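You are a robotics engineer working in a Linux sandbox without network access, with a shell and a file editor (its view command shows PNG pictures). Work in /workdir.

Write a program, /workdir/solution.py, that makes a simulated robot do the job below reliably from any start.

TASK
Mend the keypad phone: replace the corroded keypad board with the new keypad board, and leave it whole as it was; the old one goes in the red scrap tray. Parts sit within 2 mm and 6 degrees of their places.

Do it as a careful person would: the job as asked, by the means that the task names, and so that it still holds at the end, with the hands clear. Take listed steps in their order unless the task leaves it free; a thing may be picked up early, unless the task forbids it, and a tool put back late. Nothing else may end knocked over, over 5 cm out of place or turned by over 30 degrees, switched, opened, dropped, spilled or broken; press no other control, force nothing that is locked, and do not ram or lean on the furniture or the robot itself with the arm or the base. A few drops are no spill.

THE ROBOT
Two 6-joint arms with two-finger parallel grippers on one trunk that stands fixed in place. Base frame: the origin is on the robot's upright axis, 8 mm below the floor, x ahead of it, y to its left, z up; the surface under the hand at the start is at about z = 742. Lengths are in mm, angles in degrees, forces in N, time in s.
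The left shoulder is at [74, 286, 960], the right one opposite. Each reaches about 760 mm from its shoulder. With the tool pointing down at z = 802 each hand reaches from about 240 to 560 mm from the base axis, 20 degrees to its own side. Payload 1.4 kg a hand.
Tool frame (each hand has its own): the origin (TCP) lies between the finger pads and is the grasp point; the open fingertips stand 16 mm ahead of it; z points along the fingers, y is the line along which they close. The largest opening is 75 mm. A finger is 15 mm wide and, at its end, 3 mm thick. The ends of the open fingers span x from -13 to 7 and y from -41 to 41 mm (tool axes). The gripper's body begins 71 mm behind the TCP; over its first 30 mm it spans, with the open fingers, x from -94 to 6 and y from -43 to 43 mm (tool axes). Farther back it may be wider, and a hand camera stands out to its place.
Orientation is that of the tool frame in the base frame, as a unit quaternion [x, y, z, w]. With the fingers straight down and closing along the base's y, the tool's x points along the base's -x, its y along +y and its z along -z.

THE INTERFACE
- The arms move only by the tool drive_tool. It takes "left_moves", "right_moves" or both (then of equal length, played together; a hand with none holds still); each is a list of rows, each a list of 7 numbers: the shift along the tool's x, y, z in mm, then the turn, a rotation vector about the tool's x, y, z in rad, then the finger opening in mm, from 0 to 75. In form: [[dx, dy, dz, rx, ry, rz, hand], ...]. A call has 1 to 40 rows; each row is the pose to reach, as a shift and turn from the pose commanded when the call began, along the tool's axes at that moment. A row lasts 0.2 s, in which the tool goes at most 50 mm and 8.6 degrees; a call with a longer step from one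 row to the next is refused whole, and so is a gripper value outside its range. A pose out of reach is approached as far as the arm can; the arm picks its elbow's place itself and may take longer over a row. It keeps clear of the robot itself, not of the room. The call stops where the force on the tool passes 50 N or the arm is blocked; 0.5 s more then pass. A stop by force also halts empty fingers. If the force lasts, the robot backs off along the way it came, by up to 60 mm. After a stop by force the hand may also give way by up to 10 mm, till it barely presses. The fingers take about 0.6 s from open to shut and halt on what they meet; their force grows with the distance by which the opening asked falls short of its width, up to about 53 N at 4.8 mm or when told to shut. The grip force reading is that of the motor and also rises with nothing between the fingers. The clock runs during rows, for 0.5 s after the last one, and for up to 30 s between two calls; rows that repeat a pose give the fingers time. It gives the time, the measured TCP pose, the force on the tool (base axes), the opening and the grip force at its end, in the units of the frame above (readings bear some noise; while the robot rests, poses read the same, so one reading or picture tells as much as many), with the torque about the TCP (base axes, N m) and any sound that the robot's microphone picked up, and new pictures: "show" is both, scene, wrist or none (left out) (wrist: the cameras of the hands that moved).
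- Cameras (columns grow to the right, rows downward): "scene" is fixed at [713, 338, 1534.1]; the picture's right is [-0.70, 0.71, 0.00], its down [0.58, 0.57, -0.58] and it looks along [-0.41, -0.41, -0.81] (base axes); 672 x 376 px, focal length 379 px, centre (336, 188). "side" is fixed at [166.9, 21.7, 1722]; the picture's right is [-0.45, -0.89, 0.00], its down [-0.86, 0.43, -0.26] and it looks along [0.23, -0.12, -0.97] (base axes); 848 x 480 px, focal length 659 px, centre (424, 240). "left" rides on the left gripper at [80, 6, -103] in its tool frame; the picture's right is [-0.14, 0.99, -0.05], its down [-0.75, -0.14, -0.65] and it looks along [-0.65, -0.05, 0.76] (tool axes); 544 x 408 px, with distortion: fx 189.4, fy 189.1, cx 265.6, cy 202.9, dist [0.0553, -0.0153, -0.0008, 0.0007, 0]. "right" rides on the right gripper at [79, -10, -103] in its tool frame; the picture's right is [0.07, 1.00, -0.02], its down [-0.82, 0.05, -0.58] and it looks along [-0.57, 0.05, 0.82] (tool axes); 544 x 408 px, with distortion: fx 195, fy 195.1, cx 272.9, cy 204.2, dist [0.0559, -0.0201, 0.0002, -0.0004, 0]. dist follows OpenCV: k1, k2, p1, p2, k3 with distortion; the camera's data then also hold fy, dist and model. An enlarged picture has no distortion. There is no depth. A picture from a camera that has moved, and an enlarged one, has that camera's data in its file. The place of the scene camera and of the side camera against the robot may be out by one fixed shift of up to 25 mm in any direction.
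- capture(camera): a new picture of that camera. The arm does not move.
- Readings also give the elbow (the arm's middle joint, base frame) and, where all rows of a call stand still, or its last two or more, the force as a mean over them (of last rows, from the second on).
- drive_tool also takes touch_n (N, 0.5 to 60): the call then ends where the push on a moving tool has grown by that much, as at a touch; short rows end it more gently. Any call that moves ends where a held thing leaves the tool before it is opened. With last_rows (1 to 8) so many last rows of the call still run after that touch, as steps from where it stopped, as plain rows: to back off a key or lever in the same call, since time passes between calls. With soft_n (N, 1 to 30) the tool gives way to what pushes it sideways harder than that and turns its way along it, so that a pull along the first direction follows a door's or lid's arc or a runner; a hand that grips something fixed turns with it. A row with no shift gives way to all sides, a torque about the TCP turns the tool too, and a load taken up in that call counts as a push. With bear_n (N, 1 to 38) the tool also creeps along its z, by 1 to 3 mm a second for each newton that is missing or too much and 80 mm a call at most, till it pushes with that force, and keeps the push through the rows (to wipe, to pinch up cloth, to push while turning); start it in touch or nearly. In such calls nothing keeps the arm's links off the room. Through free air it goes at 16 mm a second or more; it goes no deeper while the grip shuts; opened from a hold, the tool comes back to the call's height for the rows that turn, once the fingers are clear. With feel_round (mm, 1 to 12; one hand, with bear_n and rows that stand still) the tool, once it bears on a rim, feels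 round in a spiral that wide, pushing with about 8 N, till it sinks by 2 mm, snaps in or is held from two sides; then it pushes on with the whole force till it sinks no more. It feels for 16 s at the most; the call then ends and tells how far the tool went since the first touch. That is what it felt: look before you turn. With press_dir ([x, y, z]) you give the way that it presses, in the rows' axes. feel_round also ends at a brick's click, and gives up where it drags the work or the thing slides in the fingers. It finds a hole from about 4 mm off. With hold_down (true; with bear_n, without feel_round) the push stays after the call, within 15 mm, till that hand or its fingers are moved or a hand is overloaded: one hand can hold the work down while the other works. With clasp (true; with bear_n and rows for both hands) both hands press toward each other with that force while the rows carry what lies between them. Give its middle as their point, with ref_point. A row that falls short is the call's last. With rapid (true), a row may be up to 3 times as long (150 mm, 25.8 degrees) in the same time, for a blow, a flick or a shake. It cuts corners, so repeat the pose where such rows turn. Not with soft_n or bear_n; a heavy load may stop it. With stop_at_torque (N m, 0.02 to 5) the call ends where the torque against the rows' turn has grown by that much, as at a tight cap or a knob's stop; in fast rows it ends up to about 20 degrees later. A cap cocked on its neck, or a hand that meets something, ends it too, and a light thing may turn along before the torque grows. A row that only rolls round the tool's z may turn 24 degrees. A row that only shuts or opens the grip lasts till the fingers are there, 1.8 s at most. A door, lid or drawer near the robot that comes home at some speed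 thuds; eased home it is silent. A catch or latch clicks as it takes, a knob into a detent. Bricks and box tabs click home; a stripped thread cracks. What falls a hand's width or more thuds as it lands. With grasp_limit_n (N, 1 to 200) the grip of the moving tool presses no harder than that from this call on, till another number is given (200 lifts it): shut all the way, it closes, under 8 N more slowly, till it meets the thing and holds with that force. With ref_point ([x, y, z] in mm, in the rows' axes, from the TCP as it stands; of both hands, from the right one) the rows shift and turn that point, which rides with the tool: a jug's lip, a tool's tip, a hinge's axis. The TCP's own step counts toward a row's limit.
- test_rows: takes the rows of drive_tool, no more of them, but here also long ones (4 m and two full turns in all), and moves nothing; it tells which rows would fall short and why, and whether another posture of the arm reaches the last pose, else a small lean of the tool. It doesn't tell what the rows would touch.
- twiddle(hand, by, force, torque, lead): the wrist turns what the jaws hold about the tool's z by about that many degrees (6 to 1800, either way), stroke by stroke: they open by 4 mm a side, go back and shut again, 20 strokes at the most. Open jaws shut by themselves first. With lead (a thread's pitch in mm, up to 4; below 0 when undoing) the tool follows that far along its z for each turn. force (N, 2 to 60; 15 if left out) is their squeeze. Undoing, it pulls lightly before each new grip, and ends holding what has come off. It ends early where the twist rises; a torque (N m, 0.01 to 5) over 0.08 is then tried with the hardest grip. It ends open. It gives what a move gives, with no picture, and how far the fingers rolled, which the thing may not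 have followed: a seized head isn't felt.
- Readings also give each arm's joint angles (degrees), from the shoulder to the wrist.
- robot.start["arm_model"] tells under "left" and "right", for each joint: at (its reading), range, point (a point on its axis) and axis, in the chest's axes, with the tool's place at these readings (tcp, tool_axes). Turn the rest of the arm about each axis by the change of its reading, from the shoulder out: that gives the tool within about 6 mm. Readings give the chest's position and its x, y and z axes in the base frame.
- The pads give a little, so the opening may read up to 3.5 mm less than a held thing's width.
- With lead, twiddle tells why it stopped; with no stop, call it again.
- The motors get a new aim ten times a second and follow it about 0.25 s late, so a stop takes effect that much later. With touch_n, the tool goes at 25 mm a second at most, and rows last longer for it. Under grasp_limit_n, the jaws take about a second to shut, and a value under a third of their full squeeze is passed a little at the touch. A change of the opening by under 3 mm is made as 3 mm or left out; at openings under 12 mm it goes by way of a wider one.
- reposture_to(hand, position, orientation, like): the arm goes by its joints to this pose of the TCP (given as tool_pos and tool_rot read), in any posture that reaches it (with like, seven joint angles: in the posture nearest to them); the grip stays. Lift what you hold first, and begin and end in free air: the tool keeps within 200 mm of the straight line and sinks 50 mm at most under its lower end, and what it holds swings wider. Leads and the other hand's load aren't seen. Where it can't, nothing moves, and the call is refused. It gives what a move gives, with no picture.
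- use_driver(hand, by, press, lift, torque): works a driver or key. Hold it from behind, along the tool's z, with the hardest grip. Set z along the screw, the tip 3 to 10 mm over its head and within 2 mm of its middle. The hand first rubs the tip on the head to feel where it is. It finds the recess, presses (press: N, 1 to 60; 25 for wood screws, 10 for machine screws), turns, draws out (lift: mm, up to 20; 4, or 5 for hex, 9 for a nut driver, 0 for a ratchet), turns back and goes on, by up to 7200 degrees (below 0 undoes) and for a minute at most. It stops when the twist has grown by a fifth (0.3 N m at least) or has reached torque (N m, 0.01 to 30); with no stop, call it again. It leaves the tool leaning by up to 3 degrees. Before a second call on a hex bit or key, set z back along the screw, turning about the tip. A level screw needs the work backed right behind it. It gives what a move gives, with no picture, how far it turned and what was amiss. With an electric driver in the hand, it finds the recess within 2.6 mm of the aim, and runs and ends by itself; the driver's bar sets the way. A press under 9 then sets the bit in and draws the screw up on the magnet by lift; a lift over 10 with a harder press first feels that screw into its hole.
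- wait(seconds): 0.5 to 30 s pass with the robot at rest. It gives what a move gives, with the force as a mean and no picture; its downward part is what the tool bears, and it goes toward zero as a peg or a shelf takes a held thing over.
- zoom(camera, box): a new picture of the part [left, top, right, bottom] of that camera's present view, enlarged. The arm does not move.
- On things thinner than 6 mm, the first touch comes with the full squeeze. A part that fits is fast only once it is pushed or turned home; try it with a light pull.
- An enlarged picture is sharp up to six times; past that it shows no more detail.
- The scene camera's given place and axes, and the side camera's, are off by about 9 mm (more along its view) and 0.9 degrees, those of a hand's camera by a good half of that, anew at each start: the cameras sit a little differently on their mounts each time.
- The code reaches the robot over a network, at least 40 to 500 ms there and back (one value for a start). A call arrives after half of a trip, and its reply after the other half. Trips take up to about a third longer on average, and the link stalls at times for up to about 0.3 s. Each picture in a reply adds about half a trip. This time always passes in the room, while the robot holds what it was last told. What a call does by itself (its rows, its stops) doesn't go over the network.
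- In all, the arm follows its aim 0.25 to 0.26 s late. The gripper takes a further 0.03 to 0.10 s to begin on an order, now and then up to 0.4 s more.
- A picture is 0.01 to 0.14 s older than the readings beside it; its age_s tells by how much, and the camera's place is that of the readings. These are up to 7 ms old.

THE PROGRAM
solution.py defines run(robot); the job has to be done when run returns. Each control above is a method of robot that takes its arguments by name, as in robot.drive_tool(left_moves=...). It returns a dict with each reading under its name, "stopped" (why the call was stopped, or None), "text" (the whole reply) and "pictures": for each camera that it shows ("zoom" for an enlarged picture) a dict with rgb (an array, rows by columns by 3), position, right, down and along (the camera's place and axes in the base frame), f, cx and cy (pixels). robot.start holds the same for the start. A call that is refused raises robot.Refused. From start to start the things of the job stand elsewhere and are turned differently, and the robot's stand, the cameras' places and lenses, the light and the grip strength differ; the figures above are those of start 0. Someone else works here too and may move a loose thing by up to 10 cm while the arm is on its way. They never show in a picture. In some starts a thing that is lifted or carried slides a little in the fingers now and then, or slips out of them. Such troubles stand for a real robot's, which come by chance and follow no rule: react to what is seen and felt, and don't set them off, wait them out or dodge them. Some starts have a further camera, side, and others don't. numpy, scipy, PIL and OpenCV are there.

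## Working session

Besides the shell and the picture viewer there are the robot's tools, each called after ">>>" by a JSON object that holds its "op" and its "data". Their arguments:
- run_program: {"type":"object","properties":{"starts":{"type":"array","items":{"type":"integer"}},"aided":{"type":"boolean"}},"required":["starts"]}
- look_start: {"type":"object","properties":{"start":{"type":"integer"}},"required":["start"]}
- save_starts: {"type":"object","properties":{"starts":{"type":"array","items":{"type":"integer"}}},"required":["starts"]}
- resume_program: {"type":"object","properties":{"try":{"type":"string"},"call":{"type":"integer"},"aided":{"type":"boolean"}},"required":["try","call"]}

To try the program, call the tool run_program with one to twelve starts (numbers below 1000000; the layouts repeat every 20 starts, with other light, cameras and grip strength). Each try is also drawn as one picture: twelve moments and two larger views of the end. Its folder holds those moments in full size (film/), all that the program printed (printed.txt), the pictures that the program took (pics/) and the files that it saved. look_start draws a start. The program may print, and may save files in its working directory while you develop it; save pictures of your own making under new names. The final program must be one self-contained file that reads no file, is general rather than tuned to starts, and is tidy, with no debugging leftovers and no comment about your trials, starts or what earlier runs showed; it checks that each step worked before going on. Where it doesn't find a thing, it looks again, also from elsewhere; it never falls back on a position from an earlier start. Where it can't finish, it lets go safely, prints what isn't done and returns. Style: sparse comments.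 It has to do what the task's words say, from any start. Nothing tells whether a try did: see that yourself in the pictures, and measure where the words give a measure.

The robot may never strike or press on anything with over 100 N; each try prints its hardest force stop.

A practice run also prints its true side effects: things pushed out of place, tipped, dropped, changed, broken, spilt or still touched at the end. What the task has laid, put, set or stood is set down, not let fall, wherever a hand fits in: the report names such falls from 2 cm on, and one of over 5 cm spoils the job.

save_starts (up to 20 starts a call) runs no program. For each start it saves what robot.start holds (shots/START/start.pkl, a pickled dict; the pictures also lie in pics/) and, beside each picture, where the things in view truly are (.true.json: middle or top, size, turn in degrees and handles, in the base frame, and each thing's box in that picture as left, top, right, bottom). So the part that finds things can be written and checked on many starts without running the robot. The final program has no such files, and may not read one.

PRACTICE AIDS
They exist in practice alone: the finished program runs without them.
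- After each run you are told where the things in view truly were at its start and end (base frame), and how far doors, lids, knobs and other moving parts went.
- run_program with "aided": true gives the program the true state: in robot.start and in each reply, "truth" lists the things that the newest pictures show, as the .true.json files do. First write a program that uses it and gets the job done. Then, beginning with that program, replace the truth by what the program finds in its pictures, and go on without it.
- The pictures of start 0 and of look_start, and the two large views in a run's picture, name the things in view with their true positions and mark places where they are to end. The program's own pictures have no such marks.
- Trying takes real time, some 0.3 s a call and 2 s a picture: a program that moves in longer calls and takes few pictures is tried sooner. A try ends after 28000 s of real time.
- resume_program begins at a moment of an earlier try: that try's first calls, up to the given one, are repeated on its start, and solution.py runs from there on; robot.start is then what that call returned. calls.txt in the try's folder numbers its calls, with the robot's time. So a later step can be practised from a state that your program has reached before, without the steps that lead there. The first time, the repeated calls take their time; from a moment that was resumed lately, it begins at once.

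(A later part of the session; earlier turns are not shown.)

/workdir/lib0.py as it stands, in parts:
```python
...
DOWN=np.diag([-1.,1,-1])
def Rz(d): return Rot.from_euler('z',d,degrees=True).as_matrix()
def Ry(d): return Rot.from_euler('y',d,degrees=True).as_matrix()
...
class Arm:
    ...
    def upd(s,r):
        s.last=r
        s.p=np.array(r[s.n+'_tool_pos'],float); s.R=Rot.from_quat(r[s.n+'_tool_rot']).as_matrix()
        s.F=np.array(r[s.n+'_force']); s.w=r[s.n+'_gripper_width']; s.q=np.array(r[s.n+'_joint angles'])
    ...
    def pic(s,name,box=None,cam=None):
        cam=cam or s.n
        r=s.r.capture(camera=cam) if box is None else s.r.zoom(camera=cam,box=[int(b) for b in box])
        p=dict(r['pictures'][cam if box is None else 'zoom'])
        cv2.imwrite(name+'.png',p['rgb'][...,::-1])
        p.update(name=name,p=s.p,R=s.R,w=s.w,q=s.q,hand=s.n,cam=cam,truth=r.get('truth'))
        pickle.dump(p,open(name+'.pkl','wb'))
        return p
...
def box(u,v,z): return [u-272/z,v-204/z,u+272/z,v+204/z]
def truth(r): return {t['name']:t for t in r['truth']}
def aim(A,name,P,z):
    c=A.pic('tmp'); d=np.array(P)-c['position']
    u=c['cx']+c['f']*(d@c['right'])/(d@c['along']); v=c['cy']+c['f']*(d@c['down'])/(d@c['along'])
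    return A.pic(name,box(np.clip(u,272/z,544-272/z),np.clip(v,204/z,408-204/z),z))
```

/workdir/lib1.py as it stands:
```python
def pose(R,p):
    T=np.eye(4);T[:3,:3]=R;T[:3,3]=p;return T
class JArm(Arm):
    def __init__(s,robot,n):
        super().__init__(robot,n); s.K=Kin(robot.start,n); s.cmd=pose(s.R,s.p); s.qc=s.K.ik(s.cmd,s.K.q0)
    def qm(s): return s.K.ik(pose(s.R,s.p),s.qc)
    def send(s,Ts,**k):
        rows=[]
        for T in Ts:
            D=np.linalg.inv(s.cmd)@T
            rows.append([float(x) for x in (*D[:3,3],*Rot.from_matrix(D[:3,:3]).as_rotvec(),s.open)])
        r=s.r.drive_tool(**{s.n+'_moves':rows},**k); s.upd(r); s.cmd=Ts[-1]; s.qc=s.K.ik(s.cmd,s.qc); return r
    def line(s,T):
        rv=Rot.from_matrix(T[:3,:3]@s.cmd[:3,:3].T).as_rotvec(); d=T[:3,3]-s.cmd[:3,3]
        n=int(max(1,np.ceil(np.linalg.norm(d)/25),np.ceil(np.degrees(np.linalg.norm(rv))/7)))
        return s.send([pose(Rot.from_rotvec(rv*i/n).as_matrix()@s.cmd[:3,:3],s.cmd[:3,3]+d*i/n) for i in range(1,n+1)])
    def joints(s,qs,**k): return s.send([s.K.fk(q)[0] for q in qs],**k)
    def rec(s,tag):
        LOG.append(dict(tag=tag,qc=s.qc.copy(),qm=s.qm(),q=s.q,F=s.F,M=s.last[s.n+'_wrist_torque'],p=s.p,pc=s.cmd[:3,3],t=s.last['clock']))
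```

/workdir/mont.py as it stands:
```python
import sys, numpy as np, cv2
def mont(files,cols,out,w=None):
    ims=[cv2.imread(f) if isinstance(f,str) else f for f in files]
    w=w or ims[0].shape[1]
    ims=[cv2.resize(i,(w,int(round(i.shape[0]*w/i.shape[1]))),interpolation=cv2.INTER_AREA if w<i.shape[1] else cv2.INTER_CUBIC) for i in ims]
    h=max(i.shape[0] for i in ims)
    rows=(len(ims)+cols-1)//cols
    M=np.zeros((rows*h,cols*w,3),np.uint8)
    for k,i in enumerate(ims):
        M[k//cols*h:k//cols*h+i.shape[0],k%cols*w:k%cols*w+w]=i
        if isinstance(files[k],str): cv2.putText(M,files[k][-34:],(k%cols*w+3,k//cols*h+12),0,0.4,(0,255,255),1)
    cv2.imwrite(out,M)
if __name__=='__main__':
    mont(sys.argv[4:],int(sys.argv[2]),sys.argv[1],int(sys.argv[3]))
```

View /workdir/view/a.png

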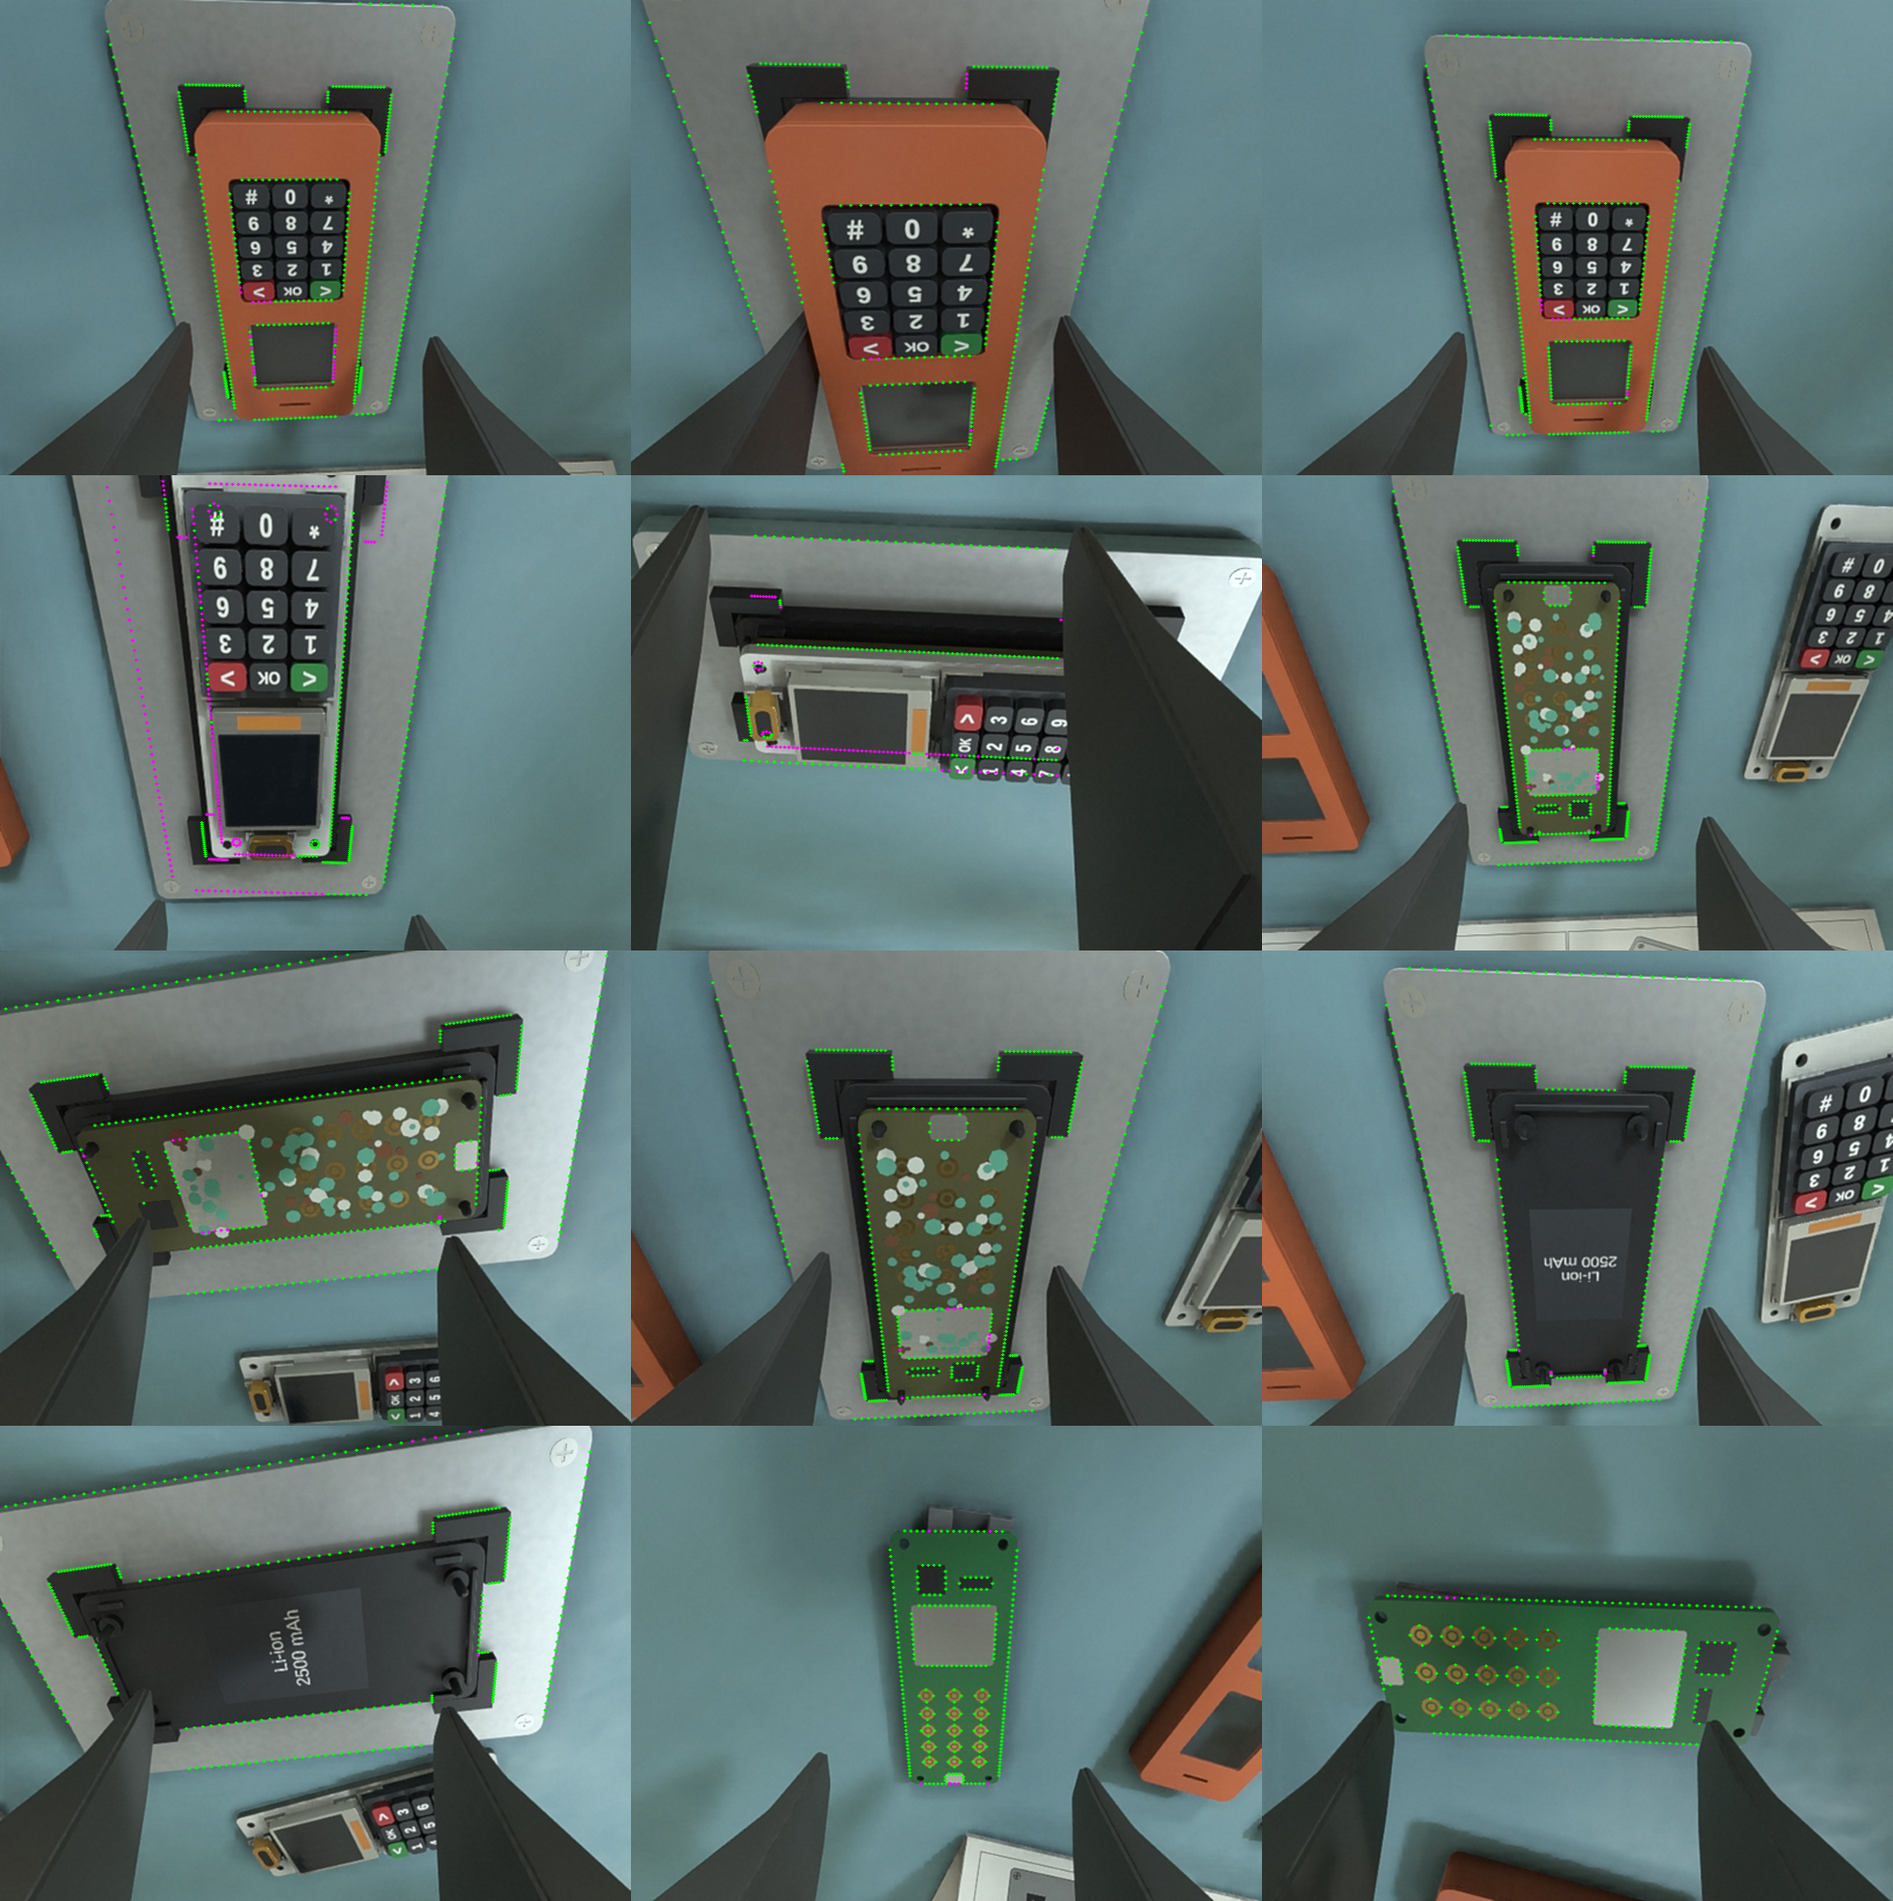

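```bash
cd /workdir
cat > e8.py <<'E'
def run(robot):
    T=truth(robot.start); c=np.array(T['orange front cover']['centre']); yaw=T['orange front cover']['yaw']+90
    R=JArm(robot,'right'); L=JArm(robot,'left')
    for A,B,s in((R,L,-1),(L,R,1)):
        B.line(pose(DOWN,[300,-320*s,950]))
        lean=0
        while np.hypot(*(c[:2]+(43*np.cos(np.radians(lean))-240*np.sin(np.radians(lean)))*Rz(yaw)[:2,0]-[60,300*s]))>485 and lean<30: lean+=5
        A.line(pose(Rz(yaw)@Ry(-lean)@DOWN,c+[-10,0,60])); A.upd(robot.wait(seconds=.5))
        A.pic(A.n+'_p',box(268,150,1.8)); A.pic(A.n+'_f75',box(270,245,2.4))
        A.open=30; A.joints([A.qc]*3); A.pic(A.n+'_f30',box(270,245,2.4)); A.open=75
        if s==-1:
            q=A.qc.copy(); sg=np.array([.5,1.4,-.9,.6,.8,.8])
            for f in(1.4,1.2,1.0,.8,.6):
                o=[]
                for e in (1,-1):
                    A.joints([q+np.radians(a)*sg*e*(-1)**j for j,a in enumerate([1.4,1.4]+[f]*5)]+[q]); o.append(np.r_[np.degrees(A.qm()),A.p])
                print(f,(o[0]-o[1])/2)
        A.line(pose(Rz(yaw+s*-60)@DOWN,c+[-50,s*70,90])); A.upd(robot.wait(seconds=.5))
        aim(A,A.n+'_q',c,2)
    print(' '*1500)
E
cat lib0.py kin.py lib1.py e8.py > solution.py
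```

```text
(no output)
```

>>> {"op": "run_program", "data": {"starts": [2,3,5,11,13], "aided": true}}

```text
start 2: the program ran to its end; ended at 47 s after 32 calls; force stops 0; side effects: none; picture: runs/013_start2/film.png
truly, at the start (base frame, mm): new keypad board middle [523.0, -307.0, 746.0], turned 98.0 degrees; grey rubber keypad middle [323.0, -42.0, 764.0], turned -91.0 degrees; small phone display middle [367.0, -43.0, 763.0], turned -91.0 degrees; black back shell middle [345.0, -42.0, 753.0], turned -91.0 degrees; orange front cover middle [345.0, -42.0, 759.0], turned -91.0 degrees; scrap top [461.0, 188.0, 740.0], turned -106.0 degrees; red scrap tray middle [461.0, 188.0, 749.0], turned -106.0 degrees; leaflet middle [647.0, -30.0, 871.0], turned -93.0 degrees; narrow board rest middle [519.0, -308.0, 740.0], turned -109.0 degrees
truly, at the end (base frame, mm): new keypad board middle [523.0, -307.0, 746.0], turned 98.0 degrees; grey rubber keypad middle [323.0, -42.0, 764.0], turned -91.0 degrees; small phone display middle [367.0, -43.0, 763.0], turned -91.0 degrees; black back shell middle [345.0, -42.0, 753.0], turned -91.0 degrees; orange front cover middle [345.0, -42.0, 759.0], turned -91.0 degrees; scrap top [461.0, 188.0, 740.0], turned -106.0 degrees; red scrap tray middle [461.0, 188.0, 749.0], turned -106.0 degrees; narrow board rest middle [519.0, -308.0, 740.0], turned -109.0 degrees; leaflet middle [647.0, -30.0, 871.0], turned -93.0 degrees
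1.4 [ 0.    0.19 -0.31  0.31  0.14  0.12  0.35 -0.15  0.  ]
1.2 [-0.04  0.15 -0.21  0.18  0.05  0.19  0.4  -0.05 -0.15]
1.0 [-0.01  0.14 -0.27  0.2   0.17  0.04  0.75 -0.1   0.1 ]
0.8 [-0.   -0.19  0.17 -0.2   0.18 -0.    0.55 -0.25  0.4 ]
0.6 [ 0.01 -0.11  0.07 -0.04 -0.01 -0.05 -0.05  0.05  0.4 ]

start 3: the program ran to its end; ended at 58 s after 32 calls; force stops 0; side effects: none; picture: runs/013_start3/film.png
truly, at the start (base frame, mm): new keypad board middle [573.0, -173.0, 741.0], turned 90.0 degrees; grey rubber keypad middle [386.0, 85.0, 760.0], turned -85.0 degrees; small phone display middle [432.0, 89.0, 759.0], turned -85.0 degrees; black back shell middle [410.0, 87.0, 748.0], turned -85.0 degrees; orange front cover middle [410.0, 87.0, 755.0], turned -85.0 degrees; scrap top [501.0, 401.0, 736.0], turned -107.0 degrees; red scrap tray middle [501.0, 401.0, 744.0], turned -107.0 degrees; narrow board rest middle [569.0, -178.0, 736.0], turned -90.0 degrees; leaflet middle [680.0, 105.0, 865.0], turned -76.0 degrees
truly, at the end (base frame, mm): new keypad board middle [573.0, -173.0, 741.0], turned 90.0 degrees; grey rubber keypad middle [386.0, 85.0, 760.0], turned -85.0 degrees; small phone display middle [432.0, 89.0, 759.0], turned -85.0 degrees; black back shell middle [410.0, 87.0, 748.0], turned -85.0 degrees; orange front cover middle [410.0, 87.0, 755.0], turned -85.0 degrees; scrap top [501.0, 401.0, 736.0], turned -107.0 degrees; red scrap tray middle [501.0, 401.0, 744.0], turned -107.0 degrees; leaflet middle [680.0, 105.0, 865.0], turned -76.0 degrees; narrow board rest middle [569.0, -178.0, 736.0], turned -90.0 degrees; privacy film pack middle [219.0, -612.0, 640.0], turned 5.0 degrees
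1.4 [-0.03  0.05 -0.1   0.11  0.21  0.06  0.65 -0.55  0.1 ]
1.2 [ 0.09  0.22 -0.23  0.08  0.16  0.13 -0.05  0.6  -0.75]
1.0 [-0.04  0.07 -0.09 -0.1   0.07  0.11  0.85  0.3  -0.05]
0.8 [-0.04  0.02 -0.37  0.13  0.05 -0.03  1.25  0.75  1.6 ]
0.6 [-0.11 -0.03  0.01 -0.04  0.03 -0.    0.9  -0.55  0.2 ]

start 5: the program ran to its end; ended at 59 s after 32 calls; force stops 0; side effects: none; picture: runs/013_start5/film.png
truly, at the start (base frame, mm): new keypad board middle [520.0, -190.0, 736.0], turned -75.0 degrees; grey rubber keypad middle [457.0, -71.0, 754.0], turned -79.0 degrees; small phone display middle [500.0, -63.0, 752.0], turned -79.0 degrees; black back shell middle [479.0, -67.0, 742.0], turned -79.0 degrees; orange front cover middle [479.0, -67.0, 749.0], turned -79.0 degrees; scrap top [517.0, 303.0, 730.0], turned -95.0 degrees; red scrap tray middle [517.0, 303.0, 738.0], turned -95.0 degrees; narrow board rest middle [515.0, -192.0, 730.0], turned -45.0 degrees; leaflet middle [751.0, -25.0, 858.0], turned -77.0 degrees
truly, at the end (base frame, mm): new keypad board middle [520.0, -190.0, 736.0], turned -75.0 degrees; grey rubber keypad middle [457.0, -71.0, 754.0], turned -79.0 degrees; small phone display middle [500.0, -63.0, 752.0], turned -79.0 degrees; black back shell middle [479.0, -67.0, 742.0], turned -79.0 degrees; orange front cover middle [479.0, -67.0, 749.0], turned -79.0 degrees; scrap top [517.0, 303.0, 730.0], turned -95.0 degrees; narrow board rest middle [515.0, -192.0, 730.0], turned -45.0 degrees; leaflet middle [751.0, -25.0, 858.0], turned -77.0 degrees; red scrap tray middle [517.0, 303.0, 738.0], turned -95.0 degrees
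truly, parts that move: bottom right small parts cabinet drawer slides from 0 (shut) to 125 (open) mm: 0 at the start, 0 to 0 on the way, 0 at the end; second right small parts cabinet drawer slides from 0 (shut) to 125 (open) mm: 0 at the start, 0 to 0 on the way, 0 at the end
1.4 [ 0.12  0.36 -0.37  0.21  0.19  0.16 -0.1   0.55 -1.3 ]
1.2 [ 0.06  0.15 -0.52  0.38  0.15  0.16  0.7   0.6   1.05]
1.0 [-0.02  0.06 -0.07  0.25 -0.03  0.11 -0.7  -0.4  -0.15]
0.8 [ 0.1   0.   -0.15  0.07  0.11  0.03  0.2   0.7   0.6 ]
0.6 [-0.01  0.06  0.16 -0.01 -0.09  0.   -0.95 -0.3  -1.15]

start 11: the program ran to its end; ended at 60 s after 32 calls; force stops 0; side effects: none; picture: runs/013_start11/film.png
truly, at the start (base frame, mm): new keypad board middle [490.0, -78.0, 752.0], turned -83.0 degrees; grey rubber keypad middle [342.0, 144.0, 772.0], turned -77.0 degrees; small phone display middle [386.0, 154.0, 770.0], turned -77.0 degrees; black back shell middle [365.0, 149.0, 759.0], turned -77.0 degrees; orange front cover middle [365.0, 149.0, 766.0], turned -77.0 degrees; scrap top [291.0, 457.0, 747.0], turned -76.0 degrees; red scrap tray middle [291.0, 457.0, 755.0], turned -76.0 degrees; narrow board rest middle [490.0, -79.0, 747.0], turned -105.0 degrees; leaflet middle [659.0, 212.0, 885.0], turned -76.0 degrees
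truly, at the end (base frame, mm): new keypad board middle [490.0, -78.0, 752.0], turned -83.0 degrees; grey rubber keypad middle [342.0, 144.0, 772.0], turned -77.0 degrees; small phone display middle [386.0, 154.0, 770.0], turned -77.0 degrees; black back shell middle [365.0, 149.0, 759.0], turned -77.0 degrees; orange front cover middle [365.0, 149.0, 766.0], turned -77.0 degrees; scrap top [291.0, 457.0, 747.0], turned -76.0 degrees; red scrap tray middle [291.0, 457.0, 755.0], turned -76.0 degrees; leaflet middle [659.0, 212.0, 885.0], turned -76.0 degrees; narrow board rest middle [490.0, -79.0, 747.0], turned -105.0 degrees; privacy film pack middle [278.0, -570.0, 651.0], turned 13.0 degrees; screen glass pack middle [281.0, -601.0, 653.0], turned 12.0 degrees; earpiece pack middle [279.0, -634.0, 641.0], turned 13.0 degrees
1.4 [ 0.12  0.29 -0.31  0.08  0.36  0.29  0.2   0.7  -0.9 ]
1.2 [ 0.01  0.09 -0.21  0.18  0.22  0.28  0.45  0.    0.2 ]
1.0 [ 0.11  0.09 -0.61  0.5   0.08  0.27 -0.3   1.35  1.9 ]
0.8 [-0.04 -0.05 -0.29  0.28  0.1   0.1   0.8   0.1   1.75]
0.6 [-0.05  0.01 -0.25  0.21 -0.19 -0.07  0.1   0.35  0.9 ]

start 13: the program ran to its end; ended at 48 s after 32 calls; force stops 0; side effects: none; picture: runs/013_start13/film.png
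truly, at the start (base frame, mm): new keypad board middle [335.0, -173.0, 748.0], turned -79.0 degrees; grey rubber keypad middle [284.0, 18.0, 766.0], turned -100.0 degrees; small phone display middle [327.0, 11.0, 764.0], turned -100.0 degrees; black back shell middle [306.0, 14.0, 755.0], turned -100.0 degrees; orange front cover middle [306.0, 14.0, 761.0], turned -100.0 degrees; scrap top [471.0, 310.0, 743.0], turned -92.0 degrees; narrow board rest middle [332.0, -175.0, 743.0], turned -53.0 degrees; leaflet middle [542.0, -31.0, 881.0], turned -100.0 degrees; red scrap tray middle [471.0, 310.0, 751.0], turned -92.0 degrees
truly, at the end (base frame, mm): new keypad board middle [335.0, -173.0, 748.0], turned -79.0 degrees; grey rubber keypad middle [284.0, 18.0, 766.0], turned -100.0 degrees; small phone display middle [327.0, 11.0, 764.0], turned -100.0 degrees; black back shell middle [306.0, 14.0, 755.0], turned -100.0 degrees; orange front cover middle [306.0, 14.0, 761.0], turned -100.0 degrees; scrap top [471.0, 310.0, 743.0], turned -92.0 degrees; narrow board rest middle [332.0, -175.0, 743.0], turned -53.0 degrees; leaflet middle [542.0, -31.0, 881.0], turned -100.0 degrees; red scrap tray middle [471.0, 310.0, 751.0], turned -92.0 degrees
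1.4 [ 0.12  0.12 -0.05  0.03  0.15  0.18 -0.4   0.25 -0.7 ]
1.2 [ 0.06  0.37 -0.34  0.32  0.2   0.23  0.   -0.15 -1.15]
1.0 [ 0.21  0.15 -0.16  0.03  0.16  0.21 -0.45  1.05 -0.5 ]
0.8 [ 0.03 -0.05  0.14 -0.08  0.08  0.15 -0.25 -0.2  -0.25]
0.6 [-0.08 -0.09 -0.11  0.2   0.   -0.14  0.45 -0.4   1.05]
```

```bash
cd /workdir; for d in $(ls -d runs/* | tail -5); do echo $d; head -5 $d/printed.txt; done; python3 mont.py view/a.png 5 400 $(for d in $(ls -d runs/* | tail -5); do echo $d/right_f75.png $d/left_f75.png $d/right_p.png $d/left_p.png $d/left_q.png; done)
```

```text
runs/013_start11
1.4 [ 0.12  0.29 -0.31  0.08  0.36  0.29  0.2   0.7  -0.9 ]
1.2 [ 0.01  0.09 -0.21  0.18  0.22  0.28  0.45  0.    0.2 ]
1.0 [ 0.11  0.09 -0.61  0.5   0.08  0.27 -0.3   1.35  1.9 ]
0.8 [-0.04 -0.05 -0.29  0.28  0.1   0.1   0.8   0.1   1.75]
0.6 [-0.05  0.01 -0.25  0.21 -0.19 -0.07  0.1   0.35  0.9 ]
runs/013_start13
1.4 [ 0.12  0.12 -0.05  0.03  0.15  0.18 -0.4   0.25 -0.7 ]
1.2 [ 0.06  0.37 -0.34  0.32  0.2   0.23  0.   -0.15 -1.15]
1.0 [ 0.21  0.15 -0.16  0.03  0.16  0.21 -0.45  1.05 -0.5 ]
0.8 [ 0.03 -0.05  0.14 -0.08  0.08  0.15 -0.25 -0.2  -0.25]
0.6 [-0.08 -0.09 -0.11  0.2   0.   -0.14  0.45 -0.4   1.05]
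runs/013_start2
1.4 [ 0.    0.19 -0.31  0.31  0.14  0.12  0.35 -0.15  0.  ]
1.2 [-0.04  0.15 -0.21  0.18  0.05  0.19  0.4  -0.05 -0.15]
1.0 [-0.01  0.14 -0.27  0.2   0.17  0.04  0.75 -0.1   0.1 ]
0.8 [-0.   -0.19  0.17 -0.2   0.18 -0.    0.55 -0.25  0.4 ]
0.6 [ 0.01 -0.11  0.07 -0.04 -0.01 -0.05 -0.05  0.05  0.4 ]
runs/013_start3
1.4 [-0.03  0.05 -0.1   0.11  0.21  0.06  0.65 -0.55  0.1 ]
1.2 [ 0.09  0.22 -0.23  0.08  0.16  0.13 -0.05  0.6  -0.75]
1.0 [-0.04  0.07 -0.09 -0.1   0.07  0.11  0.85  0.3  -0.05]
0.8 [-0.04  0.02 -0.37  0.13  0.05 -0.03  1.25  0.75  1.6 ]
0.6 [-0.11 -0.03  0.01 -0.04  0.03 -0.    0.9  -0.55  0.2 ]
runs/013_start5
1.4 [ 0.12  0.36 -0.37  0.21  0.19  0.16 -0.1   0.55 -1.3 ]
1.2 [ 0.06  0.15 -0.52  0.38  0.15  0.16  0.7   0.6   1.05]
1.0 [-0.02  0.06 -0.07  0.25 -0.03  0.11 -0.7  -0.4  -0.15]
0.8 [ 0.1   0.   -0.15  0.07  0.11  0.03  0.2   0.7   0.6 ]
0.6 [-0.01  0.06  0.16 -0.01 -0.09  0.   -0.95 -0.3  -1.15]
```

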